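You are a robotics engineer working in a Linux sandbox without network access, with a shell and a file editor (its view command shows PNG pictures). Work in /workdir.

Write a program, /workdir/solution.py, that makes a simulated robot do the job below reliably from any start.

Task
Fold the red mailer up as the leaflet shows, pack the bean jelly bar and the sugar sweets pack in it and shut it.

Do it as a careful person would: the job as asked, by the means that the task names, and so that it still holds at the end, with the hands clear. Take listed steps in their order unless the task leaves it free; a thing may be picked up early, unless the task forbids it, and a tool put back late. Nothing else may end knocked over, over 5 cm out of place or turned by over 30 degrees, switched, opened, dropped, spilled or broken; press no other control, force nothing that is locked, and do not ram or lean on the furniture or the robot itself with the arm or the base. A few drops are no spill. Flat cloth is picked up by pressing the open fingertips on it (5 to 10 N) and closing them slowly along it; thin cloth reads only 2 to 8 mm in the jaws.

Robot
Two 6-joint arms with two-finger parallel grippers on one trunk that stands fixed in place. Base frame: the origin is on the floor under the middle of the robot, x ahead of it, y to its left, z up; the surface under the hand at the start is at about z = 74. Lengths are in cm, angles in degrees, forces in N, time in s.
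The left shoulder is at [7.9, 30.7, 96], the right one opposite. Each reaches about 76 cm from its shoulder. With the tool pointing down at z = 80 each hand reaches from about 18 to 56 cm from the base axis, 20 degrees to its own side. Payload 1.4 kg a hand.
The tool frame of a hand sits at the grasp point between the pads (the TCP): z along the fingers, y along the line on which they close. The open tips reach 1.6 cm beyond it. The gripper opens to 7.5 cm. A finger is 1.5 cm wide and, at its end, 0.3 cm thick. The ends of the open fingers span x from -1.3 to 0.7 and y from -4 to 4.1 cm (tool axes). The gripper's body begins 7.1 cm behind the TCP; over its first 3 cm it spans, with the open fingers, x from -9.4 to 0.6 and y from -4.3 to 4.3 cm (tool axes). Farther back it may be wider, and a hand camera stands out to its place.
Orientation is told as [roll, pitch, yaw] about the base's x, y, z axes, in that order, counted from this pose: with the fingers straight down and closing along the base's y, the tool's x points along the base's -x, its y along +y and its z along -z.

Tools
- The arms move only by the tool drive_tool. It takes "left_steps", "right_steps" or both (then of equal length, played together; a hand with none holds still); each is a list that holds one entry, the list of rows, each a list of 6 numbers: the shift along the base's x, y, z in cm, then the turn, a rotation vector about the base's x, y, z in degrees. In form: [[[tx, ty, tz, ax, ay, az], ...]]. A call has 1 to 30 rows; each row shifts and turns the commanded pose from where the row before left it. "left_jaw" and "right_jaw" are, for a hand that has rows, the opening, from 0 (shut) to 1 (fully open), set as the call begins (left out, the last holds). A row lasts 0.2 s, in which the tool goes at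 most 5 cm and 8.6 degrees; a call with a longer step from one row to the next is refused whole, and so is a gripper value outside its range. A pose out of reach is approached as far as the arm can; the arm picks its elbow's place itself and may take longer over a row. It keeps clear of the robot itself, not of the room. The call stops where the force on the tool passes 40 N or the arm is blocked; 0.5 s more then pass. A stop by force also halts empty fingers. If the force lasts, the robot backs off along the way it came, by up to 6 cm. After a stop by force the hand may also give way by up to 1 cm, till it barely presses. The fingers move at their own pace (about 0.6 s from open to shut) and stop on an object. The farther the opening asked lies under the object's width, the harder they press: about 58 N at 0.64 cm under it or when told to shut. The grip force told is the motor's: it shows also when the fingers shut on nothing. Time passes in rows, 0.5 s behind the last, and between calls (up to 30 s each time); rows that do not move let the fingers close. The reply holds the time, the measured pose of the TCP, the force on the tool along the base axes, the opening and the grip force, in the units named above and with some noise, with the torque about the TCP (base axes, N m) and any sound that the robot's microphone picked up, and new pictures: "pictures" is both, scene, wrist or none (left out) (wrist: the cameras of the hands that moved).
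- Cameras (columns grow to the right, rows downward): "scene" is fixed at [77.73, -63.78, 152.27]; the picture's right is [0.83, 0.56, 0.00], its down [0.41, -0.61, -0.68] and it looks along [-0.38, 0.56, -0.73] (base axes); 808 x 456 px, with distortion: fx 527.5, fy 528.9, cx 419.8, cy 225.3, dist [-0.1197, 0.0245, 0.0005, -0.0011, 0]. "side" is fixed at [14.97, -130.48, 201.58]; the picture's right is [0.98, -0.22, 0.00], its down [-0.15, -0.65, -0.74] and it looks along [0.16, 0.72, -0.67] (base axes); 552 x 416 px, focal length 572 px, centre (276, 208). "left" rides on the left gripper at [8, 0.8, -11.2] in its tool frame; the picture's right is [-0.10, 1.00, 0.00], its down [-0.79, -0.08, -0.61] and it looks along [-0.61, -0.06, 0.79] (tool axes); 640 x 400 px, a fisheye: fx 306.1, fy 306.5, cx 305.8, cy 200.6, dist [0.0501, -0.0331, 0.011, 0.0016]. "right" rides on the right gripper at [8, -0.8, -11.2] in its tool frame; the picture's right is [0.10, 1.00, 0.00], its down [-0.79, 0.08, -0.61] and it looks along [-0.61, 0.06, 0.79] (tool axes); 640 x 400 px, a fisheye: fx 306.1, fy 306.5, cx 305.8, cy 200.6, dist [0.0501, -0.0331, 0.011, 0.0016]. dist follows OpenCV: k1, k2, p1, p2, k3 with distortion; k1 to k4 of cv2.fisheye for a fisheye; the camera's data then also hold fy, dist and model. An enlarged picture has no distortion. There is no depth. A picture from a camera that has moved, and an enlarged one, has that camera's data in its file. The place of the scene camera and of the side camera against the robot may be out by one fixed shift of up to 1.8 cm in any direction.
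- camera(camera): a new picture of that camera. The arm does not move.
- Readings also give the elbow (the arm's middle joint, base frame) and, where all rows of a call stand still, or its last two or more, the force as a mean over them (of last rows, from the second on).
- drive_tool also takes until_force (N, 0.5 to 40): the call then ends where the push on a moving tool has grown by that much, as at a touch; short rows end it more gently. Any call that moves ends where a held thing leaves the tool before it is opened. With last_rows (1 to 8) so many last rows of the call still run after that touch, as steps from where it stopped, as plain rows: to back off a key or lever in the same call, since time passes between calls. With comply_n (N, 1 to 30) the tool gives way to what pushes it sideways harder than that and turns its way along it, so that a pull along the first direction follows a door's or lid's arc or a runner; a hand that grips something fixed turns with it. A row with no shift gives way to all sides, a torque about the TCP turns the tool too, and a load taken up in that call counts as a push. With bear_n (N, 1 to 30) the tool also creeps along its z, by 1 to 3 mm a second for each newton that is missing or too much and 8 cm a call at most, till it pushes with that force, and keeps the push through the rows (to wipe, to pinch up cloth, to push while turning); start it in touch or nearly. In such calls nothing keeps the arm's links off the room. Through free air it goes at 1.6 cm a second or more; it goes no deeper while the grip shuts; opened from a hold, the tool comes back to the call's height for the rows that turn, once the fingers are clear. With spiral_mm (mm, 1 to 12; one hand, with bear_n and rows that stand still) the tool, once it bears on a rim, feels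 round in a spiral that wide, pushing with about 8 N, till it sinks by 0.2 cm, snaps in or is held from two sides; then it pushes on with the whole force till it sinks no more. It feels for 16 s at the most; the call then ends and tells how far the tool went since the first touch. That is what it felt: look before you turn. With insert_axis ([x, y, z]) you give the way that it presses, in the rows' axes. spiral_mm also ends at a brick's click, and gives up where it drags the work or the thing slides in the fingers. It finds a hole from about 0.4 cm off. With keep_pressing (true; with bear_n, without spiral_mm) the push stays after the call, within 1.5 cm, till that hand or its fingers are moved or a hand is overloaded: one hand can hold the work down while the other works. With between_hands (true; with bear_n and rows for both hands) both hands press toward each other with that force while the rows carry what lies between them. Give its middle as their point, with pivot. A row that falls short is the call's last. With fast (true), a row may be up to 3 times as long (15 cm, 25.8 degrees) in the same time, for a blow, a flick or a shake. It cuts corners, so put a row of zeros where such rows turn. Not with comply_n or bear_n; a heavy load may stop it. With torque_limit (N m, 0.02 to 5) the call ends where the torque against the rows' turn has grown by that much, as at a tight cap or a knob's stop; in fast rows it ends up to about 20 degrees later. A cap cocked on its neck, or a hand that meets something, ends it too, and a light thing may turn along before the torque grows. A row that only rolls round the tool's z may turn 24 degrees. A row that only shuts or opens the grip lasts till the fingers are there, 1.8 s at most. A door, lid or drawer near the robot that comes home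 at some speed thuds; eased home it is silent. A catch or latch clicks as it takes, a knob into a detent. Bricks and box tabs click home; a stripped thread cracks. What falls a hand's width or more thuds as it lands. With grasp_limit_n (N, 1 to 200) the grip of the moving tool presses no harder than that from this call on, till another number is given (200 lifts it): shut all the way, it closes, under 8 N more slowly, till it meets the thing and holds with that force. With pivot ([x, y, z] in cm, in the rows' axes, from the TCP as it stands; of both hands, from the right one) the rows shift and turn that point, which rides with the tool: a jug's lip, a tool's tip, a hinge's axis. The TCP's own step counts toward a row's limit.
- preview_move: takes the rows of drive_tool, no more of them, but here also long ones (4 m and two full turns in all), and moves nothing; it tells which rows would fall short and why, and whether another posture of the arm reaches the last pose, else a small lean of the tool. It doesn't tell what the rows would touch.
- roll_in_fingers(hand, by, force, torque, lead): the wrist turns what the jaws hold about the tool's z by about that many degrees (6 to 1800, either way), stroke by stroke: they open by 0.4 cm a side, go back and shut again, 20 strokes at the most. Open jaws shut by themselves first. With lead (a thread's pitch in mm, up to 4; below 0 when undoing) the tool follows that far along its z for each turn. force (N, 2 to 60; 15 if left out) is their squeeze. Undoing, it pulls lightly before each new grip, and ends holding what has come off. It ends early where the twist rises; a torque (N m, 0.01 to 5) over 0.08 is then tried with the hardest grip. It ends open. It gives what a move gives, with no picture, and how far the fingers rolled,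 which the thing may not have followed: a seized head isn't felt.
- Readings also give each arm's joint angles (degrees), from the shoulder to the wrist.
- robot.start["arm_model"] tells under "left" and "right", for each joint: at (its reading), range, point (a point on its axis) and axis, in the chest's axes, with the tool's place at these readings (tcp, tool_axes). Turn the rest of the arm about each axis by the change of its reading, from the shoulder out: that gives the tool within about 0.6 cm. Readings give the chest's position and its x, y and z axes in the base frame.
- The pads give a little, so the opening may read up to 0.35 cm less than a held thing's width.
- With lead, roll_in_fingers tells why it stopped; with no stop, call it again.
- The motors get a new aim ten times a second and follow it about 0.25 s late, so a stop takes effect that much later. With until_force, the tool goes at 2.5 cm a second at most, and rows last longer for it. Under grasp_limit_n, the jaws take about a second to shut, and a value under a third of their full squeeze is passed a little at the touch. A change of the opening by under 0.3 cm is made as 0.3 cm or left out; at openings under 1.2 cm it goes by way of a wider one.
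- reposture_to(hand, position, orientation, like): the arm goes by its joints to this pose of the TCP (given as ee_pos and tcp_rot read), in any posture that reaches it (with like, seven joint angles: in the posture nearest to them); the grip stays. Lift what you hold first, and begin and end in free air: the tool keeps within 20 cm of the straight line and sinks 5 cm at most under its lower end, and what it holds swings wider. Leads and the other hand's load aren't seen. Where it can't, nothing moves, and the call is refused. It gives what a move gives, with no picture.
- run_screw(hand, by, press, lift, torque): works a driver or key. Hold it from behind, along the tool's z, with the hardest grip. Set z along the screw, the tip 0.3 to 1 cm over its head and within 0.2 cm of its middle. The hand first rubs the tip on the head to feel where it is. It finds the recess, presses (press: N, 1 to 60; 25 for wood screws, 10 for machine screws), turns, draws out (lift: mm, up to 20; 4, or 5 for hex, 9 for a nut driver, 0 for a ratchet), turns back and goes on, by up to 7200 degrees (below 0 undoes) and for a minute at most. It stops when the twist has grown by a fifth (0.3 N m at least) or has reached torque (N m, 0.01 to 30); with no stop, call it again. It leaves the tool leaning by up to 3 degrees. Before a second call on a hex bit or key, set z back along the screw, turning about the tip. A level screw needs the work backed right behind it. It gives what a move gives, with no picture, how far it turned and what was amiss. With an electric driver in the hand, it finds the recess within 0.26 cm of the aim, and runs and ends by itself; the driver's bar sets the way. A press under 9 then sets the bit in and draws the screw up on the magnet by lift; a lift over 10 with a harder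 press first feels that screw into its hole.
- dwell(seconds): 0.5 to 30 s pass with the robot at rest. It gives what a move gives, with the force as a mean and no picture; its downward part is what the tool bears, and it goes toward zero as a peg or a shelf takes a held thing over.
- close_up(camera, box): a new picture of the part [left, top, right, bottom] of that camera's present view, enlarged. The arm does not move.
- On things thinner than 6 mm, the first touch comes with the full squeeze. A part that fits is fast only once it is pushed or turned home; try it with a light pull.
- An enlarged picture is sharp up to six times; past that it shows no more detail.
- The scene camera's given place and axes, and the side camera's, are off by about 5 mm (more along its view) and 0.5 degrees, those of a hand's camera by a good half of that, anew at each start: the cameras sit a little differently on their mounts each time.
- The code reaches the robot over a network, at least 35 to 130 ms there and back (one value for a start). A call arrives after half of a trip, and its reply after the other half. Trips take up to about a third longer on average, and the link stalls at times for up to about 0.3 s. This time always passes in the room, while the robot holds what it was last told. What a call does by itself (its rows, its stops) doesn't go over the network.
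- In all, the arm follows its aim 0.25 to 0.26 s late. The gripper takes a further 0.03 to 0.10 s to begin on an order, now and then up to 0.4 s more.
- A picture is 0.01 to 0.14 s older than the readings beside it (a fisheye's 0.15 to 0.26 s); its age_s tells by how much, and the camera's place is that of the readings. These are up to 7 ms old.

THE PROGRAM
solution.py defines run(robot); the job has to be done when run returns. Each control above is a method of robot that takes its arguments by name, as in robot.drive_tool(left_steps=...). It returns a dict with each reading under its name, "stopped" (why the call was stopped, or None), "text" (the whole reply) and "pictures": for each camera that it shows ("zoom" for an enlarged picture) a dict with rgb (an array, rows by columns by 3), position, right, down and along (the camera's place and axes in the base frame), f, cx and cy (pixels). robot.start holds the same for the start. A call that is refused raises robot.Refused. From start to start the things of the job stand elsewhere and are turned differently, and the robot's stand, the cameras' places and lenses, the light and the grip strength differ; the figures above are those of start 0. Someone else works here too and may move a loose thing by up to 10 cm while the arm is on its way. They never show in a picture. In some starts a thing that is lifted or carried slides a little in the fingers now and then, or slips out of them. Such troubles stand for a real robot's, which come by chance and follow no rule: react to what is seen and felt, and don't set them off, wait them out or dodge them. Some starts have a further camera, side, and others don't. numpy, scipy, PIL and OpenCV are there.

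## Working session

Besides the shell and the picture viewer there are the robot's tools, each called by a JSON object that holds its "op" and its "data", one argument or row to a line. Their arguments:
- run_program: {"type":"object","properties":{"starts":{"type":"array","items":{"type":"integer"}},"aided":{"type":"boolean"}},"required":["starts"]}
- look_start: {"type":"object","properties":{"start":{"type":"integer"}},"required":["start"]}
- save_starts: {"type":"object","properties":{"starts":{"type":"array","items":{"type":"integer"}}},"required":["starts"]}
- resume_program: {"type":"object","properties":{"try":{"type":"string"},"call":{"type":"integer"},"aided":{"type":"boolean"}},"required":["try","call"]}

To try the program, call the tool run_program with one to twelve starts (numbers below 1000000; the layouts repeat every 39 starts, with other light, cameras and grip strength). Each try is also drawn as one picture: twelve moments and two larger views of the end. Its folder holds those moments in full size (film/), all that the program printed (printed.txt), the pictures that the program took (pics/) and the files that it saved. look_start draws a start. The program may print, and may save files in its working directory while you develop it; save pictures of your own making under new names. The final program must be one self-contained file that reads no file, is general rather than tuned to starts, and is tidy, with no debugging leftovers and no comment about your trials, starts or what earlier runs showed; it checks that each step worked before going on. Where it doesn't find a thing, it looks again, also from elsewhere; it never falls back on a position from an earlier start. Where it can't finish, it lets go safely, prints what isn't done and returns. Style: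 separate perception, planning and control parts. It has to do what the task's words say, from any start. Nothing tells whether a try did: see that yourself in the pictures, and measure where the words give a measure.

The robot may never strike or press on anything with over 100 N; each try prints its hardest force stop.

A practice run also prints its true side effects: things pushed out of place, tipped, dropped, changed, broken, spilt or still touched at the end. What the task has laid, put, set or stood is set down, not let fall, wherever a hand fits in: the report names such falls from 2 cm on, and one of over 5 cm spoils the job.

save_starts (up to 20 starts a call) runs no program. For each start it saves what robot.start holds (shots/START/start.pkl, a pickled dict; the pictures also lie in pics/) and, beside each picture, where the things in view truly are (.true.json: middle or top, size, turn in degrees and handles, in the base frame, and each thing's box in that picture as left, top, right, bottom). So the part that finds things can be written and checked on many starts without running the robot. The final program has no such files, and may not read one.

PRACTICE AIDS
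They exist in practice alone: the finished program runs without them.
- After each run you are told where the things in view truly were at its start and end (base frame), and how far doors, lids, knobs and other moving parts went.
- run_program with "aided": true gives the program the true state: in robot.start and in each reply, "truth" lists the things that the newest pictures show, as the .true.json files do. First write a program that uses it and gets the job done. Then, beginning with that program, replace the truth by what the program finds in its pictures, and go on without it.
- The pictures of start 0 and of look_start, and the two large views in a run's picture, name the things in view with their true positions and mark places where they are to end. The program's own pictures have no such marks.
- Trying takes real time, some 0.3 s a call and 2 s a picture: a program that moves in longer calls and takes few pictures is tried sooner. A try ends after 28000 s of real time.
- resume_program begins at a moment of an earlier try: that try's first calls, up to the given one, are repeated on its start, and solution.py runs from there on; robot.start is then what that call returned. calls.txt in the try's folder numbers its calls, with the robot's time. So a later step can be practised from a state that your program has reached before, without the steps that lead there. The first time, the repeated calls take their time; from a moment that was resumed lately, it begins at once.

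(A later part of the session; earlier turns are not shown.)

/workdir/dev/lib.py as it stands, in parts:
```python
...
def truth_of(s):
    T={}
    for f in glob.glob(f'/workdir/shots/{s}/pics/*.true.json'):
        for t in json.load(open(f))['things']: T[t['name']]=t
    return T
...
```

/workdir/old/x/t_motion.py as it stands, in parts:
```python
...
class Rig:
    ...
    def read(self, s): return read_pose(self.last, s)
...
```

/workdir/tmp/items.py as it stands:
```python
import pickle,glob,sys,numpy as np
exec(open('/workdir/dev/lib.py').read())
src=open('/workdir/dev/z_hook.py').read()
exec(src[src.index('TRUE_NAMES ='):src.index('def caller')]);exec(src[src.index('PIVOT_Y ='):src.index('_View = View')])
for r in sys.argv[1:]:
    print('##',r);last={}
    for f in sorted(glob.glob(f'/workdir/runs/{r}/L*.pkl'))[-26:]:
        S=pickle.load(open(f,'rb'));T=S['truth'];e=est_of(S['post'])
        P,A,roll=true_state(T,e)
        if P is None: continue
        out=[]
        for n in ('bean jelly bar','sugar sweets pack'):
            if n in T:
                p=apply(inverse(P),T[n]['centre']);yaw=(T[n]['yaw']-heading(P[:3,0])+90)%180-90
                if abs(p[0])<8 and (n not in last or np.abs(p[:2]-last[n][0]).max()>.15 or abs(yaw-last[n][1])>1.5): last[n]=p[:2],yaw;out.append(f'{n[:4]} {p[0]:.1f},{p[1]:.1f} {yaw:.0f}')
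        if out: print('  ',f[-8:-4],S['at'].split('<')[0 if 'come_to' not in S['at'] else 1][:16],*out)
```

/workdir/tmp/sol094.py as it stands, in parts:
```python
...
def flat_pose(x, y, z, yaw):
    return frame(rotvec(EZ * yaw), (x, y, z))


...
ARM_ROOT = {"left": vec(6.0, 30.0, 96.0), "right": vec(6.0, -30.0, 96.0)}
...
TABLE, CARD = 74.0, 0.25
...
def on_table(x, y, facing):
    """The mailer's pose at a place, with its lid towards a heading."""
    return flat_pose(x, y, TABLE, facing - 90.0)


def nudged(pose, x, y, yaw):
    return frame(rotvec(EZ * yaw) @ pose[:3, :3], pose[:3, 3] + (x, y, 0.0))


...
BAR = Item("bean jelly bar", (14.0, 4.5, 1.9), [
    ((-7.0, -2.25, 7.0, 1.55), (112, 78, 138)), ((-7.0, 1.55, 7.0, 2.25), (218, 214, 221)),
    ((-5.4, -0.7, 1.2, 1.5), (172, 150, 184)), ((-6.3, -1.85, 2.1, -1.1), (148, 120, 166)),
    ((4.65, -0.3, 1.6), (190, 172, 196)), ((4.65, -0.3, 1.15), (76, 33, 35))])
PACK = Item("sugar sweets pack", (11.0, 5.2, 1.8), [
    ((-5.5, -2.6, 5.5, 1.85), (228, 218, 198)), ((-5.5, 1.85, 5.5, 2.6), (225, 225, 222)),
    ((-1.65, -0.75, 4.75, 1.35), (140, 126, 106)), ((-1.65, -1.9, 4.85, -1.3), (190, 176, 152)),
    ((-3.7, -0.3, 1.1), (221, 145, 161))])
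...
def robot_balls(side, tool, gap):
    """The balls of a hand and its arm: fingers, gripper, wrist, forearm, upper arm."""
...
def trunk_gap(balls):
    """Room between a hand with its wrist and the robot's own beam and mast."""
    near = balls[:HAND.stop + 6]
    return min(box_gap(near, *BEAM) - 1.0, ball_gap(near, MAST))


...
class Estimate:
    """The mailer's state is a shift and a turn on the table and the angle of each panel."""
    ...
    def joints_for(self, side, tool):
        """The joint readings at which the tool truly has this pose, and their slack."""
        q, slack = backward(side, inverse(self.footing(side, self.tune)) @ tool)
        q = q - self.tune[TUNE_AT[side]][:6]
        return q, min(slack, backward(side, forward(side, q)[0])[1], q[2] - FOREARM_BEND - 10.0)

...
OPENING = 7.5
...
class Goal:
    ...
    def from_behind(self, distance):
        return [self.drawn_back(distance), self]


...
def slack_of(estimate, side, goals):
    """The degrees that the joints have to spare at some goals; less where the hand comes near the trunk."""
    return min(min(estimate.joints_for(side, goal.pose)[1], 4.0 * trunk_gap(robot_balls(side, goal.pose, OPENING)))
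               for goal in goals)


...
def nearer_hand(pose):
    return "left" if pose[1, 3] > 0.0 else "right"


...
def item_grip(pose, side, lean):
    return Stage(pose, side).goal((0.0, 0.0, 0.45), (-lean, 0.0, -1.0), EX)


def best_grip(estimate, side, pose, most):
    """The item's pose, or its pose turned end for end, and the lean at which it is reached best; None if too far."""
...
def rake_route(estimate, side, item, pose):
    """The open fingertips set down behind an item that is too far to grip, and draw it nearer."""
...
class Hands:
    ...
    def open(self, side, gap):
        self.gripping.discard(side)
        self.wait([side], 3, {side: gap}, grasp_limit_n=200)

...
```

```bash
cd /workdir/dev; cat lib.py; cat b_kin.py; cat d_shape.py; ls ../shots | head -80 | tr '\n' ' '
```

```text
import glob,json,pickle,sys,time,os
from PIL import Image
for _f in 'a_base b_kin c_model d_shape e_track f_plan g_hands h_eyes'.split(): exec(compile(open(f'/workdir/dev/{_f}.py').read(),_f,'exec'))
np.set_printoptions(suppress=True,linewidth=200,precision=2)
def truth_of(s):
    T={}
    for f in glob.glob(f'/workdir/shots/{s}/pics/*.true.json'):
        for t in json.load(open(f))['things']: T[t['name']]=t
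    return T
def rundir(n):
    a,b=str(n).split('.');return f'/workdir/runs/{int(a):03d}_start{b}'
def load(n,name):
    S=pickle.load(open(f'{rundir(n)}/{name}.pkl','rb'))
    if 'views' in S: S['views']=[View(c,{**d,'rgb':cv2.imdecode(d['rgb'],1)},r) for c,d,r in S['views']]
    return S
def est_of(snap):
    e=Estimate();e.__dict__.update({k:(dict(v) if k=='angles' else v if k=='filled' else v.copy()) for k,v in snap.items()});return e
def draw(view,est,scale=1.0,wire=True):
    im=cv2.resize(view.rgb,None,fx=scale,fy=scale,interpolation=cv2.INTER_CUBIC);eye=est.eye(view);F=est.frames()
    px=lambda u:tuple(int(v) for v in np.clip(np.round(((u+.5)*scale-.5)*16),-1e6,1e6))
    if wire:
        pts=placed(F,MARK_PANEL,MARK_POINT)[0];ok=(pts-eye[:3,3])@eye[:3,2]>1
        for u in view.project(pts[ok],eye): cv2.circle(im,px(u),8,(255,255,0),-1,cv2.LINE_AA,4)
    e=Edges(view,eye,F,est.screening_balls(view));o=e.search(np.full(len(e.points),3.0))
    for u,d in zip(e.pixels,o): cv2.circle(im,px(u),20,(0,255,0) if abs(d)<1.5 else (0,120,255),-1,cv2.LINE_AA,4)
    return im
def sheet(ims,cols,w=None,name='/workdir/tmp/a.png'):
    w=w or ims[0].shape[1]; ims=[cv2.resize(i,(w,int(i.shape[0]*w/i.shape[1])),interpolation=cv2.INTER_AREA) for i in ims];h=max(i.shape[0] for i in ims)
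    M=np.zeros((h*((len(ims)+cols-1)//cols),w*cols,3),np.uint8)
    for k,i in enumerate(ims): M[(k//cols)*h:(k//cols)*h+i.shape[0],(k%cols)*w:(k%cols+1)*w]=i
    Image.fromarray(M).save(name)


# ----------------------------------------------------------------------------
# The arms: kinematics and shape
# ----------------------------------------------------------------------------
MIRROR = {"left": 1.0, "right": -1.0}
ARM_ROOT = {"left": vec(6.0, 30.0, 96.0), "right": vec(6.0, -30.0, 96.0)}
SHOULDER_OUT, UPPER_ARM, FOREARM, FOREARM_BEND = 2.0, 26.4, 25.22, 13.76
WRIST_LINK, HAND_LENGTH, HAND_CRANK = 7.4, 16.63, 4.4
JOINT_RANGE = np.array([[-148, 173], [-88, 118], [2, 175], [-88, 88], [2, 178], [-118, 118]], float)


def read_joints(reply, side):
    return np.delete(np.array(reply[side + "_joint angles"], float), 2)


def forward(side, q):
    """Tool pose and the points shoulder, elbow, crook and end of the forearm, and wrist for six joint angles."""
    s = MIRROR[side]
    out = vec(cosd(q[0]), -s * sind(q[0]), 0.0)
    across = np.cross(EZ, out)

    def leaning(angle):
        return sind(angle) * out + cosd(angle) * EZ

    shoulder = ARM_ROOT[side] + SHOULDER_OUT * out
    elbow = shoulder + UPPER_ARM * leaning(q[1])
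    crook = elbow + FOREARM * sind(FOREARM_BEND) * leaning(q[1] + q[2] - 90.0)
    knuckle = elbow + FOREARM * leaning(q[1] + q[2] - FOREARM_BEND)
    pitch = q[1] + q[2] + q[3]
    wrist = knuckle + WRIST_LINK * leaning(pitch)
    z = cosd(q[4] - 90) * leaning(pitch) + s * sind(q[4] - 90) * across
    x = rotvec(-s * q[5] * z) @ leaning(pitch + 90)
    tool = frame(np.column_stack([x, np.cross(z, x), z]), wrist + HAND_LENGTH * z + HAND_CRANK * x)
    return tool, np.array([shoulder, elbow, crook, knuckle, wrist])


def backward(side, tool):
    """Joint angles for a tool pose, and how many degrees they stay inside their ranges (below 0: out of reach)."""
    s = MIRROR[side]
    x, z = tool[:3, 0], tool[:3, 2]
    w = tool[:3, 3] - HAND_LENGTH * z - HAND_CRANK * x - ARM_ROOT[side]
    azimuth = np.arctan2(w[1], w[0])
    out = vec(np.cos(azimuth), np.sin(azimuth), 0.0)
    across = vec(-out[1], out[0], 0.0)
    pitch = np.arctan2(z @ out, z[2]) % (2 * np.pi)
    swing = np.degrees(np.arcsin(np.clip(s * (z @ across), -1, 1)))
    r = np.hypot(w[0], w[1]) - SHOULDER_OUT - WRIST_LINK * np.sin(pitch)
    h = w[2] - WRIST_LINK * np.cos(pitch)
    span = np.hypot(r, h)
    c = (span ** 2 - UPPER_ARM ** 2 - FOREARM ** 2) / (2 * UPPER_ARM * FOREARM)
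    bend = np.arccos(np.clip(c, -1, 1))
    lean = np.arctan2(r, h) - np.arctan2(FOREARM * np.sin(bend), UPPER_ARM + FOREARM * np.cos(bend))
    back = np.cos(pitch) * out - np.sin(pitch) * EZ
    roll = np.degrees(np.arctan2(-s * (x @ np.cross(z, back)), x @ back))
    q2, q3 = np.degrees(lean), np.degrees(bend) + FOREARM_BEND
    q = vec(-s * np.degrees(azimuth), q2, q3, np.degrees(pitch) - q2 - q3, 90 + swing, roll)
    slack = min(np.min(q - JOINT_RANGE[:, 0]), np.min(JOINT_RANGE[:, 1] - q),
                5.0 * (UPPER_ARM + FOREARM - 0.3 - span))
    return q, float(slack)


def jacobian(side, q):
    """Shift (cm) and turn (radians) of the tool for each radian of each joint."""
    tool = forward(side, q)[0]
    columns = []
    for step in np.eye(6) * 0.01:
        moved = forward(side, q + step)[0]
        spin = moved[:3, :3] @ tool[:3, :3].T
        columns.append(np.r_[moved[:3, 3] - tool[:3, 3], spin[2, 1], spin[0, 2], spin[1, 0]])
    return np.array(columns).T / np.radians(0.01)


JOINT_STIFFNESS = vec(80.0, 80.0, 80.0, 10.0, 10.0, 10.0)
TIP = vec(0.0, 0.0, 1.6)


def joint_lead(side, q, force, point=TIP, moment=(0.0, 0.0, 0.0)):
    """Degrees by which the aim of the soft joints must lead for a point of the tool to give a force and a moment."""
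    arm = forward(side, q)[0][:3, :3] @ point
    torque = jacobian(side, q).T @ np.r_[force, np.cross(arm, force) + moment] / 100.0
    return np.degrees(torque / JOINT_STIFFNESS)


# ----------------------------------------------------------------------------
# Shapes for keeping clear: the arms as balls (x, y, z, radius), the card as flat panels
# ----------------------------------------------------------------------------
FINGER_BALLS = np.array([
    [0.0, 0.15, 1.1, 0.55], [-0.1, 0.25, 0.0, 0.65], [-1.3, 0.25, -0.2, 0.6], [-0.1, 0.45, -1.5, 0.7],
    [-1.4, 0.45, -1.6, 0.7], [-2.7, 0.45, -1.7, 0.7], [-0.3, 0.7, -3.2, 0.9], [-2.2, 0.7, -3.3, 0.9],
    [-4.0, 0.7, -3.4, 0.9], [-0.6, 1.1, -5.2, 1.2], [-3.0, 1.1, -5.2, 1.2], [-5.5, 1.1, -5.2, 1.2],
    [-8.2, 1.1, -6.2, 1.2]])
BODY_BALLS = np.array(
    [[x, y, -8.0, 1.5] for x in (-0.8, -3.2, -5.6, -8.0) for y in (-2.9, 0.0, 2.9)]
    + [[-4.4, 0.0, z, 3.1] for z in (-11.0, -14.0, -17.0, -19.0)]
    + [[x, 0.0, -12.0, 1.4] for x in (0.0, 2.0, 4.0, 6.0)] + [[8.6, 0.0, -12.0, 2.4]])
FINGERS = slice(0, 2 * len(FINGER_BALLS))
HAND = slice(0, 2 * len(FINGER_BALLS) + len(BODY_BALLS))
BEAM = vec(-8.0, -43.5, 80.0), vec(15.0, 43.5, 86.0)
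MAST = np.array([[0.0, 0.0, z, 3.5] for z in range(87, 135, 3)])


def robot_balls(side, tool, gap):
    """The balls of a hand and its arm: fingers, gripper, wrist, forearm, upper arm."""
    fingers = np.vstack([(FINGER_BALLS + [0, gap / 2, 0, 0]) * [1, s, 1, 1] for s in (1, -1)])
    hand = np.vstack([fingers, BODY_BALLS])
    hand[:, :3] = apply(tool, hand[:, :3])
    shoulder, elbow, crook, knuckle, wrist = forward(side, backward(side, tool)[0])[1]
    motor = unit(np.cross(np.cross(EZ, wrist - ARM_ROOT[side]), knuckle - wrist))
    arm = [[*(wrist + motor * d), 3.4] for d in (3.0, 6.0)] + [[*(knuckle + motor * 4.0), 4.0]]
    for a, b, count, radius in ((wrist, knuckle, 2, 3.6), (knuckle, crook, 7, 4.2), (crook, elbow, 2, 4.8),
                                (elbow, shoulder, 6, 4.8)):
        arm += [[*(a + (b - a) * k / count), radius] for k in range(count)]
    return np.vstack([hand, arm])


def ball_gap(a, b):
    d = np.linalg.norm(a[:, None, :3] - b[None, :, :3], axis=2)
    return float(np.min(d - a[:, None, 3] - b[None, :, 3]))


def box_gap(balls, low, high):
    outside = np.maximum(np.maximum(low - balls[:, :3], balls[:, :3] - high), 0.0)
    return float(np.min(np.linalg.norm(outside, axis=1) - balls[:, 3]))


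def trunk_gap(balls):
    """Room between a hand with its wrist and the robot's own beam and mast."""
    near = balls[:HAND.stop + 6]
    return min(box_gap(near, *BEAM) - 1.0, ball_gap(near, MAST))


def panel_borders(outline):
    """Half planes (nx, ny, offset) that bound a panel."""
    hull = cv2.convexHull(outline.astype(np.float32)).reshape(-1, 2).astype(float)
    along = np.roll(hull, -1, 0) - hull
    normals = np.column_stack([along[:, 1], -along[:, 0]]) / np.linalg.norm(along, axis=1)[:, None]
    normals *= np.sign(np.sum(normals * (hull - hull.mean(0)), axis=1))[:, None]
    return np.column_stack([normals, np.sum(normals * hull, axis=1)])


BORDERS = {name: panel_borders(panel.outline) for name, panel in PANELS.items()}


def beyond_panel(name, flat):
    """How far points of the blank's plane lie outside a panel (below 0: inside)."""
    border = BORDERS[name]
    return np.max(flat[..., :2] @ border[:, :2].T - border[:, 2], axis=-1)


def card_gap(balls, frames, names):
    least = np.inf
    for name in names:
        local = apply(inverse(frames[name]), balls[:, :3])
        d = np.hypot(np.maximum(beyond_panel(name, local), 0.0), local[:, 2] - CARD / 2)
        least = min(least, float(np.min(d - balls[:, 3])) - CARD / 2)
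    return least


def cast_on_card(eye, rays, frames):
    """For each ray the number of the first panel that it meets (-1: none) and the distance."""
    first, reach = np.full(len(rays), -1), np.full(len(rays), np.inf)
    for k, name in enumerate(PANELS):
        back = inverse(frames[name])
        origin, local = apply(back, eye), rays @ back[:3, :3].T
        t = (CARD / 2 - origin[2]) / np.where(np.abs(local[:, 2]) < 1e-6, 1e-6, local[:, 2])
        hit = (t > 0) & (t < reach) & (beyond_panel(name, origin + local * t[:, None]) < 0)
        first[hit], reach[hit] = k, t[hit]
    return first, reach


def hidden_by_robot(eye, rays, reach, balls, margin):
    """Which rays pass through an arm, the mast or the beam before they have gone their reach."""
    balls = np.vstack([balls, MAST])
    towards = balls[:, :3] - eye
    t = rays @ towards.T
    miss = np.sum(towards ** 2, axis=1) - t ** 2
    hidden = np.any((miss < (balls[:, 3] + margin) ** 2) & (t > 0) & (t < reach[:, None] + balls[:, 3]), axis=1)
    steps = np.where(np.abs(rays) < 1e-9, 1e-9, rays)
    a, b = (BEAM[0] - margin - eye) / steps, (BEAM[1] + margin - eye) / steps
    enter, leave = np.minimum(a, b).max(1), np.maximum(a, b).min(1)
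    return hidden | ((enter < leave) & (enter > 0) & (enter < reach))
0 1 10 11 12 13 14 15 16 17 18 19 2 20 21 22 23 24 25 26 27 28 29 3 30 31 32 33 34 35 36 37 38 39 4 5 6 7 8 9 
```

```bash
cd /workdir/dev; cat g_hands.py; sed -n 60,99p c_model.py
```

```text
# ----------------------------------------------------------------------------
# Control: moves to true poses, with a lead for the force to push with and for the joints' friction
# ----------------------------------------------------------------------------
JOINT_FRICTION = vec(0.2, 0.65, 0.3, 0.35, 0.35, 0.3)
JOINT_LIMITS = JOINT_RANGE[:, 0] + (2, 2, FOREARM_BEND + 8, 3, 3, 2), JOINT_RANGE[:, 1] - (2, 2, 2, 3, 3, 2)
SAG = 0.7


class Mishap(Exception):
    """A move went wrong; its step may be tried again."""


class GiveUp(Exception):
    """A step cannot be done."""


def commanded(side, state):
    """The pose to send for joint angles and their leads."""
    return forward(side, np.clip(sum(state), *JOINT_LIMITS))[0]


def row_between(a, b):
    return np.r_[b[:3, 3] - a[:3, 3], turn_of(b[:3, :3] @ a[:3, :3].T)]


class Hands:
    def __init__(self, robot, estimate):
        self.robot, self.estimate, self.reply = robot, estimate, robot.start
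        self.sent, self.rest, self.lead, self.slip = {}, {}, {}, {}
        self.clicks, self.gripping, self.adrift = 0, set(), set()
        for side in SIDES:
            self.anchor(side)

    def anchor(self, side, sag=0.0):
        self.sent[side] = frame(None, -sag * EZ) @ read_pose(self.reply, side)
        self.rest[side] = backward(side, self.sent[side])[0]
        self.lead[side], self.slip[side] = np.zeros(6), np.zeros(6)

    def trim(self, side):
        """In free air: book a hand's standing error, so that the following moves make up for it."""
        error = row_between(commanded(side, [self.rest[side]]), read_pose(self.reply, side))
        if side in self.adrift or np.linalg.norm(error[:3]) > 0.55 or np.linalg.norm(error[3:]) > 1.5:
            self.adrift.discard(side)
            sent = self.sent[side]
            self.sent[side] = frame(rotvec(error[3:]) @ sent[:3, :3], sent[:3, 3] + error[:3])
            self.wait([side])

    def joints(self, side):
        return backward(side, read_pose(self.reply, side))[0]

    def pose(self, side):
        return self.estimate.tool(side, self.joints(side))

    def aim(self, side):
        return self.estimate.tool(side, self.rest[side])

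    def gap(self, side):
        return self.reply[side + "_finger_gap"]

    def balls(self, side):
        return robot_balls(side, self.pose(side), self.gap(side))

    def move(self, routes, step=1.0, jaws=None, by_joints=False, hold=0, **options):
        """Move each hand through its goals, all in step, by so many cm a row."""
        routes = {side: route if isinstance(route, list) else [route] for side, route in routes.items()}
        states = {side: [(self.rest[side], self.lead[side], self.slip[side])] for side in routes}
        for leg in zip(*routes.values()):
            ways = {side: self.way(side, states[side][-1], goal, by_joints) for side, goal in zip(routes, leg)}
            count = max(self.rows_needed(side, way, step) for side, way in ways.items())
            for side, way in ways.items():
                for k in range(count):
                    q, lead = way((k + 1) / count)
                    before, _, slip = states[side][-1]
                    states[side].append((q, lead, np.clip(slip + 2.0 * (q - before), -JOINT_FRICTION, JOINT_FRICTION)))
        self.send({side: rows[1:] + rows[-1:] * hold for side, rows in states.items()}, jaws or {}, options)

    def way(self, side, state, goal, by_joints):
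        q0, lead0, _ = state
        q1, slack = self.estimate.joints_for(side, goal.pose)
        if slack < -8.0:
            raise Mishap("out of reach")
        lead1 = joint_lead(side, q1, goal.force, goal.point, goal.moment)
        start = self.estimate.tool(side, q0)

        def at(s):
            q = q0 + (q1 - q0) * s if by_joints else self.estimate.joints_for(side, blend(start, goal.pose, s))[0]
            return q, lead0 + (lead1 - lead0) * s
        return at

    @staticmethod
    def rows_needed(side, way, step):
        poses = [commanded(side, way(s)) for s in np.linspace(0, 1, 7)]
        rows = np.array([row_between(a, b) for a, b in zip(poses, poses[1:])])
        turn = min(6.5, 4.0 * step)
        need = max(np.linalg.norm(rows[:, :3], axis=1).max() / step, np.linalg.norm(rows[:, 3:], axis=1).max() / turn)
        return max(1, int(np.ceil(6 * need - 0.01)))

    def send(self, states, jaws, options):
        poses = {side: [commanded(side, state) for state in rows] for side, rows in states.items()}
        total = len(next(iter(states.values())))
        for begin in range(0, total, 30):
            end = min(begin + 30, total)
            call = dict(options)
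            for side in states:
                chain = [self.sent[side]] + poses[side][begin:end]
                call[side + "_steps"] = [[row_between(a, b).tolist() for a, b in zip(chain, chain[1:])]]
                if side in jaws:
                    call[side + "_jaw"] = float(np.clip(jaws[side] / OPENING, 0.0, 1.0))
            try:
                self.reply = self.robot.drive_tool(**call)
            except self.robot.Refused as refusal:
                raise Mishap(str(refusal)) from refusal
            for side in states:
                self.sent[side] = poses[side][end - 1]
                self.rest[side], self.lead[side], self.slip[side] = states[side][end - 1]
            self.clicks += "click" in self.reply["text"]
            self.heed(set(states))

    def heed(self, moved):
        """Answer a stop or a shortfall of the last call. Card slipping off fingers that only guide it is no harm."""
        stopped = self.reply["stopped"]
        shortfalls = re.findall(r"short by ([\d.]+) cm and ([\d.]+) degrees", self.reply["text"])
        if stopped:
            harmless = "left the tool" in stopped and not moved & self.gripping
            for side in sorted(SIDES, key=moved.__contains__):
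                self.take_up(side, harmless if side in moved else np.any(self.lead[side]))
            if not harmless:
                raise Mishap(stopped)
        elif any(float(shift) > 1.0 or float(turn) > 5.0 for shift, turn in shortfalls):
            self.adrift |= moved
            for side in moved:
                self.anchor(side, SAG)
            raise Mishap("out of reach")

    def take_up(self, side, going_on):
        """A stop takes aim and lead off both hands; give them back to a hand that is to go on."""
        rest, lead, slip = self.rest[side], self.lead[side], self.slip[side]
        self.anchor(side, SAG)
        self.adrift.add(side)
        if going_on:
            start = self.rest[side]
            shares = np.linspace(0.0, 1.0, 6 + int(np.abs(rest + lead - start).sum() / 4.0))[1:]
            self.send({side: [(start + (rest - start) * s, lead * s, slip * s) for s in shares]}, {}, {})

    def give(self, side, point):
        """How far a point of the tool moves for a newton of lead along each axis."""
        q = self.joints(side)
        here = apply(forward(side, q)[0], point)
        return np.column_stack([apply(forward(side, q + joint_lead(side, q, axis, point))[0], point) - here
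                                for axis in np.eye(3)])

    def miss(self, side, goal):
        return apply(goal.pose, goal.point) - apply(self.pose(side), goal.point)

    def behind(self, side, goal):
        """The newtons that a push lacks, told by how far its point trails the goal."""
        way = unit(goal.force)
        return float(way @ self.miss(side, goal) / (way @ self.give(side, goal.point) @ way))

    def push(self, side, route, spare):
        """Push through goals one at a time, mending the planned force by up to some newtons as the card answers."""
        extra = 0.0
        for goal in route:
            extra = float(np.clip(extra, -np.linalg.norm(goal.force), spare))
            self.move({side: goal.giving(goal.force + extra * unit(goal.force))})
            extra += 0.6 * self.behind(side, goal)

    def steer(self, side, route, spare):
        """Go through goals one at a time, mending the planned force in any direction to keep the point on them."""
        extra = np.zeros(3)
        for goal in route:
            extra = unit(extra) * min(np.linalg.norm(extra), spare)
            self.move({side: goal.giving(goal.force + extra)}, 0.8, hold=1)
            extra = extra + 0.6 * np.linalg.solve(self.give(side, goal.point), self.miss(side, goal))

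    def travel(self, side, goal, gap=None, obstacles=()):
        """Go through free air to a goal, round whatever is in the way."""
        gap = self.gap(side) if gap is None else gap
        room = Room(self.estimate, side, max(gap, self.gap(side)), self.balls(OTHER[side]), obstacles)
        self.move({side: room.way(self.aim(side), goal)}, 4.0, {side: gap}, by_joints=True, hold=2)
        self.trim(side)

    def carry(self, side, goal):
        """Go in a straight line, turning the way that the joints allow."""
        start, end = self.rest[side], self.estimate.joints_for(side, goal.pose)[0]
        route = [Goal(frame(self.estimate.tool(side, start + (end - start) * s)[:3, :3],
                            blend(self.aim(side), goal.pose, s)[:3, 3])) for s in (0.25, 0.5, 0.75)]
        self.move({side: route + [goal]}, 2.5, hold=1)

    def wait(self, sides, rows=2, jaws=None, **options):
        states = {side: [(self.rest[side], self.lead[side], self.slip[side])] * rows for side in sides}
        self.send(states, jaws or {}, options)

    def dwell(self, seconds):
        for begun in range(0, seconds, 30):
            self.reply = self.robot.dwell(seconds=min(30, seconds - begun))

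    def grip(self, side, force, rows=3):
        self.wait([side], rows, {side: 0.0}, grasp_limit_n=force)
        self.gripping.add(side)

    def open(self, side, gap):
        self.gripping.discard(side)
        self.wait([side], 3, {side: gap}, grasp_limit_n=200)

    def ease(self, side):
        """Take the lead off a hand and return where it stands."""
        here = Goal(self.pose(side))
        self.move({side: here})
        return here

    def settle(self, *sides, tries=2):
        """Take out what friction or a load has left of the way."""
        for _ in range(tries):
            off = [side for side in sides
                   if np.linalg.norm(apply(self.pose(side), TIP) - apply(self.aim(side), TIP)) > 0.15]
            if not off:
                return
            for side in off:
                self.slip[side] = self.slip[side] + np.clip(self.rest[side] - self.joints(side), -1.0, 1.0)
            self.wait(off)
OUTLINE = np.vstack([np.column_stack([p.outline, np.zeros(len(p.outline))]) for p in PANELS.values()])


def panel_frames(pose, angles):
    """For each panel, the motion that takes its points of the flat blank to where they are now."""
    frames = {}
    for name, panel in PANELS.items():
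        frames[name] = frames.get(panel.parent, pose) @ turn_about(panel.point, panel.axis * angles.get(name, 0.0))
    return frames


def on_table(x, y, facing):
    """The mailer's pose at a place, with its lid towards a heading."""
    return flat_pose(x, y, TABLE, facing - 90.0)


def nudged(pose, x, y, yaw):
    return frame(rotvec(EZ * yaw) @ pose[:3, :3], pose[:3, 3] + (x, y, 0.0))


# ----------------------------------------------------------------------------
# The things to pack. A frame lies under the middle of each, x along it. Their
# prints are sketched as patches (x0, y0, x1, y1) and discs (x, y, radius).
# ----------------------------------------------------------------------------
class Item:
    def __init__(self, name, size, sketch):
        self.name, self.size, self.sketch = name, vec(*size), sketch

    def outline(self, pose):
        return apply(pose, [(x, y, 0.0) * self.size / 2 for x in (-1.0, -0.5, 0.0, 0.5, 1.0) for y in (-1.0, 1.0)])


BAR = Item("bean jelly bar", (14.0, 4.5, 1.9), [
    ((-7.0, -2.25, 7.0, 1.55), (112, 78, 138)), ((-7.0, 1.55, 7.0, 2.25), (218, 214, 221)),
    ((-5.4, -0.7, 1.2, 1.5), (172, 150, 184)), ((-6.3, -1.85, 2.1, -1.1), (148, 120, 166)),
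    ((4.65, -0.3, 1.6), (190, 172, 196)), ((4.65, -0.3, 1.15), (76, 33, 35))])
PACK = Item("sugar sweets pack", (11.0, 5.2, 1.8), [
    ((-5.5, -2.6, 5.5, 1.85), (228, 218, 198)), ((-5.5, 1.85, 5.5, 2.6), (225, 225, 222)),
    ((-1.65, -0.75, 4.75, 1.35), (140, 126, 106)), ((-1.65, -1.9, 4.85, -1.3), (190, 176, 152)),
    ((-3.7, -0.3, 1.1), (221, 145, 161))])
```

```bash
cd /workdir; cat > tmp/far.py <<'EOF'
exec(open('/workdir/dev/lib.py').read())
e=Estimate(); e.pose=on_table(38,0,90)
e.pose=on_table(100,100,0)
for s in range(39):
    T=truth_of(s)
    out=[]
    for item in (BAR,PACK):
        t=[v for k,v in T.items() if item.name in k or k in item.name]
        if not t: out.append('?');continue
        t=t[0]
        if s==0 and item is BAR: print(t)
        c=t.get('middle') or t.get('top'); yaw=t['turn'][2] if isinstance(t['turn'],list) else t['turn']
        pose=flat_pose(c[0],c[1],TABLE,yaw); side=nearer_hand(pose)
        g5=best_grip(e,side,pose,0.5); g8=best_grip(e,side,pose,0.8)
        d=np.linalg.norm((pose[:3,3]-ARM_ROOT[side])[:2])
        r=''
        if g8 is None: r='RAKE %.1f'%slack_of(e,side,rake_route(e,side,item,pose))
        out.append('%s (%5.1f,%5.1f) yaw %4.0f d %4.1f %s %s %s'%(item.name[:4],c[0],c[1],yaw,d,'-' if g5 is None else 'H','-' if g8 is None else 'G',r))
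    print(s,' | '.join(out))
EOF
python3 tmp/far.py
```

```text
{'name': 'bean jelly bar', 'centre': [48.9, 19.3, 74.9], 'size': [14.0, 4.5, 1.9], 'yaw': 72.0, 'tilt': 0, 'foot_top_z': [74.0, 75.9], 'box': [150, 208, 243, 250]}Traceback (most recent call last):
  File "/workdir/tmp/far.py", line 12, in <module>
    c=t.get('middle') or t.get('top'); yaw=t['turn'][2] if isinstance(t['turn'],list) else t['turn']
                                                                      ~^^^^^^^^
KeyError: 'turn'
```

```bash
cd /workdir; sed -i "s/c=t.get('middle') or t.get('top'); yaw=.*/c=t['centre']; yaw=t['yaw']/" tmp/far.py; python3 tmp/far.py
```

```text
{'name': 'bean jelly bar', 'centre': [48.9, 19.3, 74.9], 'size': [14.0, 4.5, 1.9], 'yaw': 72.0, 'tilt': 0, 'foot_top_z': [74.0, 75.9], 'box': [150, 208, 243, 250]}
0 bean ( 48.9, 19.3) yaw   72 d 44.2 H G  | suga ( 55.3,-33.0) yaw   94 d 49.4 H G 
1 bean ( 28.5, 40.2) yaw  104 d 24.7 H G  | suga ( 40.8,-32.3) yaw  -41 d 34.9 H G 
2 bean ( 51.9, 41.3) yaw -161 d 47.3 H G  | suga ( 34.2,-24.0) yaw  -46 d 28.8 H G 
3 bean ( 59.3, 24.3) yaw  141 d 53.6 H G  | suga ( 44.5,-32.8) yaw -173 d 38.6 H G 
4 bean ( 62.5, 32.5) yaw  159 d 56.6 H G  | suga ( 57.9,-27.8) yaw -153 d 51.9 H G 
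5 bean ( 62.0, 37.3) yaw  104 d 56.5 - - RAKE 15.2 | suga ( 58.8,-39.5) yaw  -85 d 53.6 - G 
6 bean ( 57.1, 40.2) yaw  151 d 52.1 H G  | suga ( 41.4,-30.4) yaw   99 d 35.4 H G 
7 bean ( 40.1, 14.2) yaw -105 d 37.6 H G  | suga ( 50.3,-48.3) yaw  144 d 47.9 H G 
8 bean ( 53.4, 21.4) yaw  106 d 48.2 H G  | suga ( 53.4,-49.1) yaw   80 d 51.1 H G 
9 bean ( 49.0, 28.7) yaw -178 d 43.0 H G  | suga ( 38.6,-44.0) yaw -160 d 35.5 H G 
10 bean ( 60.5, 34.4) yaw   18 d 54.7 H G  | suga ( 50.8,-47.5) yaw -141 d 48.1 H G 
11 bean ( 48.5, 24.5) yaw -112 d 42.9 H G  | suga ( 49.5,-49.6) yaw  -12 d 47.7 H G 
12 bean ( 51.2, 23.9) yaw  130 d 45.6 H G  | suga ( 42.2,-33.6) yaw  109 d 36.4 H G 
13 bean ( 38.8, 47.3) yaw   43 d 37.1 H G  | suga ( 47.3,-32.5) yaw   57 d 41.4 H G 
14 bean ( 55.0, 23.1) yaw  -47 d 49.5 H G  | suga ( 29.0,-34.7) yaw   41 d 23.5 H G 
15 bean ( 40.8, 40.4) yaw  106 d 36.3 H G  | suga ( 52.7,-25.3) yaw   88 d 46.9 H G 
16 bean ( 65.7, 22.2) yaw  -22 d 60.2 - G  | suga ( 45.2,-31.6) yaw -176 d 39.2 H G 
17 bean ( 39.4, 30.1) yaw  108 d 33.4 H G  | suga ( 37.8,-56.8) yaw  141 d 41.6 H G 
18 bean ( 50.4, 46.3) yaw -165 d 47.3 H G  | suga ( 57.3,-25.8) yaw  140 d 51.5 H G 
19 bean ( 28.8, 31.8) yaw    9 d 22.9 H G  | suga ( 30.5,-48.5) yaw  -51 d 30.7 H G 
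20 bean ( 56.3, 29.6) yaw  -80 d 50.3 H G  | suga ( 61.9,-43.7) yaw -116 d 57.6 - - RAKE 20.3
21 bean ( 59.8, 28.8) yaw  160 d 53.8 H G  | suga ( 51.5,-38.9) yaw  103 d 46.4 H G 
22 bean ( 57.0, 26.3) yaw -178 d 51.1 H G  | suga ( 39.9,-37.0) yaw  118 d 34.6 H G 
23 bean ( 46.5, 39.4) yaw -156 d 41.6 H G  | suga ( 25.3,-37.3) yaw  164 d 20.6 - - RAKE 5.3
24 bean ( 45.0, 29.4) yaw  -28 d 39.0 H G  | suga ( 49.9,-47.2) yaw   41 d 47.1 H G 
25 bean ( 47.8, 47.2) yaw   -2 d 45.2 H G  | suga ( 60.5, -8.0) yaw -169 d 58.8 - G 
26 bean ( 67.7, 27.8) yaw   81 d 61.7 - - RAKE 11.0 | suga ( 60.8,-32.5) yaw -103 d 54.9 - - RAKE 21.3
27 bean ( 56.4, 26.1) yaw -165 d 50.6 H G  | suga ( 54.6,-31.6) yaw  130 d 48.6 H G 
28 bean ( 45.0, 32.3) yaw  157 d 39.1 H G  | suga ( 54.5,-30.6) yaw   11 d 48.5 H G 
29 bean ( 52.8, 19.8) yaw -139 d 47.9 H G  | suga ( 58.1,-49.6) yaw  125 d 55.7 H G 
30 bean ( 55.4, 35.9) yaw  -27 d 49.8 H G  | suga ( 49.8,-35.0) yaw   91 d 44.1 H G 
31 bean ( 36.5, 35.8) yaw  -13 d 31.0 H G  | suga ( 56.0,-36.3) yaw -120 d 50.4 H G 
32 bean ( 57.0, 38.1) yaw -135 d 51.6 H G  | suga ( 45.2,-32.9) yaw  138 d 39.3 H G 
33 bean ( 30.4, 30.4) yaw   -1 d 24.4 H G  | suga ( 47.9,-36.5) yaw   96 d 42.4 H G 
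34 bean ( 71.5, 28.5) yaw  -64 d 65.5 - - RAKE -12.6 | suga ( 62.5,-21.6) yaw -139 d 57.1 H G 
35 bean ( 44.2, 27.8) yaw  115 d 38.3 H G  | suga ( 55.1,-36.5) yaw -159 d 49.5 H G 
36 bean ( 40.5, 31.7) yaw  -68 d 34.5 H G  | suga ( 54.6,-39.3) yaw  -71 d 49.5 H G 
37 bean ( 50.8, 22.9) yaw   21 d 45.4 H G  | suga ( 53.8,-53.4) yaw   -4 d 53.2 H G 
38 bean ( 61.3, 26.7) yaw   78 d 55.4 - - RAKE 20.5 | suga ( 47.4,-25.4) yaw -170 d 41.7 H G 
```

```bash
cd /workdir; ls runs | tail -60 | tr '\n' ' '; cat > tmp/far2.py <<'EOF'
exec(open('/workdir/dev/lib.py').read())
e=Estimate(); e.pose=on_table(100,100,0)
side='right'; pose=flat_pose(25.3,-37.3,TABLE,164)
for turned in (pose,nudged(pose,0,0,180)):
    for lean in np.arange(-0.6,0.9,0.15):
        g=item_grip(turned,side,lean)
        print('%.2f'%lean,[ (np.round(e.joints_for(side,x.pose)[0]),round(e.joints_for(side,x.pose)[1],1),round(trunk_gap(robot_balls(side,x.pose,OPENING)),1)) for x in g.from_behind(5.0)])
EOF
python3 tmp/far2.py; ls -d runs/*start23 runs/*start1037; cat runs/*start23/printed.txt | tail -5
```

```text
080_start0 080_start13 080_start20 080_start27 080_start35 080_start9 081_start0 081_start13 081_start27 082_start0 083_start0 083_start13 083_start27 083_start9 084_start1 084_start10 084_start11 084_start12 084_start13 084_start2 084_start3 084_start4 084_start5 084_start6 084_start7 084_start8 085_start2 086_start2 087_start1 088_start2 089_start2 090_start2 091_start1 091_start14 091_start15 091_start16 091_start17 091_start18 091_start19 091_start20 091_start21 091_start22 091_start23 091_start24 092_start24 093_start24 094_start1039 094_start1040 094_start1042 094_start1043 094_start1044 094_start1045 094_start1046 094_start1047 094_start1048 094_start1049 094_start1050 094_start1051 095_start1044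 095_start1048 -0.60 [(array([-19.,  45.,  98.,  67.,  91.,  -2.]), 20.6, 10.4), (array([-19.,  48., 107.,  56.,  91.,  -2.]), 31.6, 7.5)]
-0.45 [(array([-19.,  37., 107.,  60.,  91.,  -3.]), 28.1, 9.9), (array([-19.,  41., 114.,  49.,  91.,  -3.]), 39.2, 5.8)]
-0.30 [(array([-19.,  29., 116.,  52.,  91.,  -3.]), 36.4, 8.1), (array([-19.,  34., 122.,  40.,  91.,  -3.]), 47.8, 3.9)]
-0.15 [(array([-19.,  19., 126.,  43.,  91.,  -3.]), 45.1, 6.0), (array([-20.,  27., 131.,  31.,  91.,  -3.]), 44.1, 1.8)]
0.00 [(array([-20.,   9., 137.,  34.,  90.,  -4.]), 38.5, 3.9), (array([-20.,  19., 140.,  21.,  90.,  -4.]), 35.0, -0.5)]
0.15 [(array([-21.,  -0., 147.,  25.,  89.,  -4.]), 28.4, 2.2), (array([-20.,  13., 149.,  10.,  89.,  -4.]), 26.0, -2.7)]
0.30 [(array([-21., -10., 156.,  17.,  88.,  -5.]), 19.0, 0.4), (array([-21.,   7., 158.,  -1.,  89.,  -5.]), 17.4, -3.4)]
0.45 [(array([-22., -19., 165.,  11.,  87.,  -6.]), 10.3, -1.5), (array([-22.,   3., 165., -12.,  88.,  -5.]), 9.6, -3.4)]
0.60 [(array([-24., -29., 172.,   6.,  86.,  -7.]), 2.7, -3.4), (array([-22.,   1., 172., -25.,  87.,  -6.]), 2.6, -3.4)]
0.75 [(array([-25., -38., 179.,   3.,  84.,  -8.]), -3.8, -3.4), (array([-23.,   4., 178., -39.,  86.,  -6.]), -3.3, -3.4)]
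-0.60 [(array([-35., -72., 189.,  34.,  80., 163.]), -45.3, -2.8), (array([ -29.,   73.,  189., -112.,   83.,  169.]), -50.9, -4.1)]
-0.45 [(array([-30., -45., 183.,  19.,  84., 168.]), -49.6, -2.5), (array([-27.,  20., 185., -49.,  86., 170.]), -52.3, -3.2)]
-0.30 [(array([-26., -31., 175.,  20.,  87., 170.]), -52.5, -2.4), (array([-25.,   4., 178., -18.,  88., 172.]), -53.7, -2.5)]
-0.15 [(array([-24., -20., 165.,  26.,  89., 173.]), -54.5, -2.2), (array([-23.,   2., 169.,   1.,  89., 173.]), -54.9, -2.1)]
0.00 [(array([-22., -10., 156.,  34.,  90., 174.]), -56.0, -0.5), (array([-22.,   5., 160.,  14.,  90., 174.]), -56.0, -1.1)]
0.15 [(array([-21.,   0., 146.,  42.,  91., 175.]), -57.1, 1.6), (array([-21.,  11., 152.,  26.,  91., 175.]), -56.9, 0.1)]
0.30 [(array([-20.,  10., 136.,  51.,  91., 176.]), -58.0, 3.6), (array([-20.,  17., 143.,  37.,  91., 176.]), -57.7, 1.4)]
0.45 [(array([-20.,  19., 127.,  59.,  92., 177.]), -58.6, 5.5), (array([-20.,  24., 135.,  46.,  92., 176.]), -58.3, 2.7)]
0.60 [(array([-19.,  26., 119.,  66.,  92., 177.]), -59.1, 7.1), (array([-20.,  30., 128.,  54.,  92., 177.]), -58.8, 3.9)]
0.75 [(array([-19.,  33., 112.,  72.,  92., 177.]), -59.5, 8.5), (array([-19.,  35., 121.,  60.,  92., 177.]), -59.2, 5.0)]
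runs/091_start23
The mailer is folded, packed and shut.ls: cannot access 'runs/*start1037': No such file or directory
```

```bash
cd /workdir; cat dev/v.sh; head -60 runs/091_start23/log.txt | cut -c1-200; python3 tmp/items.py 091_start23 | head -30
```

```text
#!/bin/bash
# v.sh run from to : compact log
sed -n "/$2/,/$3/p" /workdir/runs/$1/log.txt | sed -E 's/roll_side:/r/g; s/come_to:[0-9]*<//; s/<logged:[0-9]*//; s/ plan \[.*//; s/ \[3[0-9.]*, [-0-9.]*, [-0-9.]*\]//; s/, /,/g; s/_ear/E/g; s/front/f/g; s/back/b/g; s/outer/o/g; s/inner/i/g; s/ off \[-?0\.[0-5],-?0\.[0-5],-?[01]\.[0-9]\]//; s/ m0\.[6-9][0-9]\/0\.[01][0-9] [0-9]s//; s/ [0-9]+s / /' | cut -c1-${4:-170}
[4] 0s survey:1757 [25.5, 15.3, -14.8] off -  m0.91/0.11 2s 
[21] 32s tune_arms:1768<survey:1761 [24.9, 14.9, -14.5] off [-1.0, 0.3, 0.7]  m0.96/0.00 0s 
  [33] bean scene 0.82 [45.4, 40.3, -155.5] true [46.5, 39.4, 74.9] -156.0 0 
  [34] suga scene 0.79 [24.9, -37.1, 164.5] true [25.3, -37.3, 74.9] 164.0 0 
== [34] set the bean jelly bar aside #0
  [36] bean left 0.89 [45.0, 40.2, -155.5] true [46.5, 39.4, 74.9] -156.0 0 
  [47] bean left 0.91 [48.9, 39.0, 180.0] true [50.2, 38.3, 74.9] 179.0 0 
== [48] set the sugar sweets pack aside #0
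  [50] suga right 0.80 [25.1, -37.6, 164.5] true [25.3, -37.3, 74.9] 164.0 0 
  [52] suga right 0.87 [27.6, -28.8, 164.5] true [28.0, -28.7, 74.9] 164.0 0 
  [54] suga right 0.86 [27.4, -28.5, 164.5] true [28.0, -28.7, 74.9] 164.0 0 
  [63] suga right 0.88 [44.1, -38.9, 180.0] true [44.7, -39.0, 74.9] 180.0 0 
== [64] bend the back crease #0
== [64] turn the blank #0
[69] 119s drag:1868<logged:2461 [25.0, 14.8, -14.6] off [-1.0, 0.2, 0.5]  m0.95/0.04 1s 
[76] 131s drag:1881<logged:2461 [30.4, 2.8, -15.9] off [-0.8, -0.0, 0.4]  m0.95/0.03 1s 
== [76] turn the blank #1
[81] 133s drag:1868<logged:2461 [30.4, 3.0, -15.9] off [-0.8, 0.1, 0.4]  m0.91/0.03 1s 
[88] 145s drag:1881<logged:2461 [31.9, -2.0, 32.6] off [-0.7, -0.1, 0.5]  m0.94/0.03 1s 
== [88] turn the blank #2
[93] 148s drag:1868<logged:2461 [31.8, -1.9, 32.7] off [-0.7, 0.0, 0.6]  m0.95/0.02 1s 
[100] 160s drag:1881<logged:2461 [37.0, -5.2, 46.8] off [-0.6, -0.1, 0.4]  m0.94/0.03 1s 
== [100] turn the blank #3
[105] 163s drag:1868<logged:2461 [37.1, -5.1, 46.9] off [-0.6, -0.0, 0.5]  m0.93/0.02 1s 
[113] 174s drag:1881<logged:2461 [39.2, -6.7, 58.7] off [-0.5, -0.1, 0.6]  m0.94/0.03 1s 
[126] 199s tune_arms:1768<line_up:1887 [39.1, -6.6, 58.6] off [-0.6, -0.1, 0.5]  m0.98/0.00 0s 
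[138] 216s drag:1868<line_up:1891 [39.1, -6.6, 58.7] off [-0.6, -0.1, 0.6]  m0.94/0.03 1s 
[145] 227s drag:1881<line_up:1891 [39.7, -6.8, 57.9] off [-0.5, -0.1, 0.6]  m0.93/0.03 1s 
[151] 236s come_to:1672<press:1724 [39.5, -6.8, 57.7] off [-0.7, -0.1, 0.4]  m0.90/0.04 0s 
[157] 247s come_to:1672<raise_floor:1906 [39.7, -6.7, 57.8] off [-0.5, -0.0, 0.6]  m0.92/0.05 0s 
[165] 265s come_to:1672<raise_floor:1914 [39.8, -6.9, 58.3] off [-0.6, -0.2, 0.4] floor=5 front=3 m0.82/0.14 0s 
[183] 360s raise_floor:1934<logged:2461 [39.9, -6.0, 57.6] off [-0.4, -0.1, 0.7] floor=72 m0.87/0.14 1s 
== [183] bend the front crease #0
[187] 365s come_to:1672<grip_card:1729 [39.9, -5.6, 57.6] off [-0.4, 0.3, 0.7]  m0.63/0.04 0s 
[206] 490s slide_home:1961<raise_front:1954 [39.6, -0.3, -0.2] off [-0.5, 0.0, 0.6] floor=0 front=89? back=55? front_earR=-11 front_earL=-12 m0.83/0.07 1s 
== [206] fold the left front ear in #0
[210] 494s come_to:1672<press:1724 [39.7, -0.1, -0.2] off [-0.5, 0.2, 0.6]  m0.86/0.03 0s 
[217] 507s come_to:1672<fold:1739 [39.7, -0.3, -0.3] off [-0.5, 0.0, 0.5]  m0.85/0.04 0s 
[237] 542s fold:1748<fold_ear:2000 [39.6, -0.3, -0.2] off [-0.5, 0.0, 0.6] front=88(T79) front_earL=85(T88) m0.84/0.04 1s 
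== [237] fold the left back ear in #0
[241] 545s come_to:1672<straighten:1989 [39.5, -0.3, -0.1] off [-0.6, 0.0, 0.6] front=85(T79) front_earL=85(T88) m0.76/0.03 0s 
[249] 557s come_to:1672<fold:1739 [39.5, -0.3, -0.1] off [-0.6, -0.0, 0.7] front=81 back=73 front_earL=85(T88) m0.77/0.05 0s 
[267] 591s fold:1748<fold_ear:2000 [39.6, -0.2, -0.1] off [-0.6, 0.1, 0.7] back=65 lid=-3? front_earL=84(T88) back_earL=82 m0.82/0.03 1s 
== [267] fold the right front ear in #0
[275] 608s come_to:1672<press:1724 [39.6, -0.4, -0.1] off [-0.6, -0.1, 0.6] front_earL=89 back_earL=86 m0.87/0.05 1s 
[281] 620s come_to:1672<fold:1739 [39.7, -0.3, -0.2] off [-0.4, 0.0, 0.5]  m0.88/0.03 0s 
[300] 654s fold:1748<fold_ear:2000 [39.7, -0.3, -0.2] off [-0.5, -0.0, 0.5] lid=0? front_earR=85(T90) m0.82/0.08 0s 
== [300] fold the right back ear in #0
[304] 658s come_to:1672<straighten:1989 [39.6, -0.4, -0.1] off [-0.5, -0.0, 0.7] front_earR=85(T90) m0.88/0.04 0s 
[313] 670s come_to:1672<fold:1739 [39.5, -0.3, -0.1] off [-0.6, -0.0, 0.6] back=74 front_earR=85(T90) m0.82/0.05 1s 
[333] 706s fold:1748<fold_ear:2000 [39.7, -0.4, -0.3] off [-0.4, -0.1, 0.4] back=65 front_earR=85(T90) back_earR=85 m0.86/0.04 1s 
== [333] lock the right side #0
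== [333] raise the right side #0
[337] 710s come_to:1672<lift_side:2018 [39.5, -0.2, -0.2] off [-0.6, 0.1, 0.6] front_earR=83(T90) back_earL=87(T84) m0.86/0.11 0s 
[348] 729s come_to:1672<lift_side:2027 [39.5, -0.3, -0.2] off [-0.6, -0.1, 0.4] front_earR=82(T90) rimR=17 back_earL=87(T84) m0.85/0.06 1s 
[360] 765s lift_side:2041<logged:2461 [39.7, -0.3, -0.2] off [-0.5, -0.1, 0.5] front_earR=82(T90) back_earR=88(T85) outerR=53 back_earL=88(T84) m0.72/0.15 1s 
[364] 771s come_to:1672<straighten:1989 [39.6, -0.1, -0.1] off [-0.5, 0.1, 0.5] front_earR=80(T90) back_earR=88(T85) back_earL=88(T84) m0.69/0.04 1s 
[373] 788s come_to:1672<straighten:1989 [39.6, -0.3, -0.1] off [-0.5, -0.1, 0.5] front=90 front_earR=80(T90) back_earR=90(T85) back_earL=88(T84) m0.85/0.05 0s 
[386] 815s come_to:1672<grip_card:1729 [39.5, -0.2, -0.1] off [-0.6, -0.0, 0.5] back=73 m0.72/0.09 1s 
[396] 830s come_to:1672<roll_side:2073 [39.0, -0.2, 0.5] off [-0.4, -0.1, 0.4] back=87 lid=4 tuck=-3 front_earR=80(T90) back_earR=90(T86) m0.70/0.16 1s 
## 091_start23
   0589 lay_in:2177 bean 0.1,3.3 0
   0615 lay_in:2177 bean 0.1,4.2 -1 suga 0.3,-1.7 -1
   0702 bend_tuck:2214 bean 0.1,3.9 -1 suga -0.6,-2.7 -3
```

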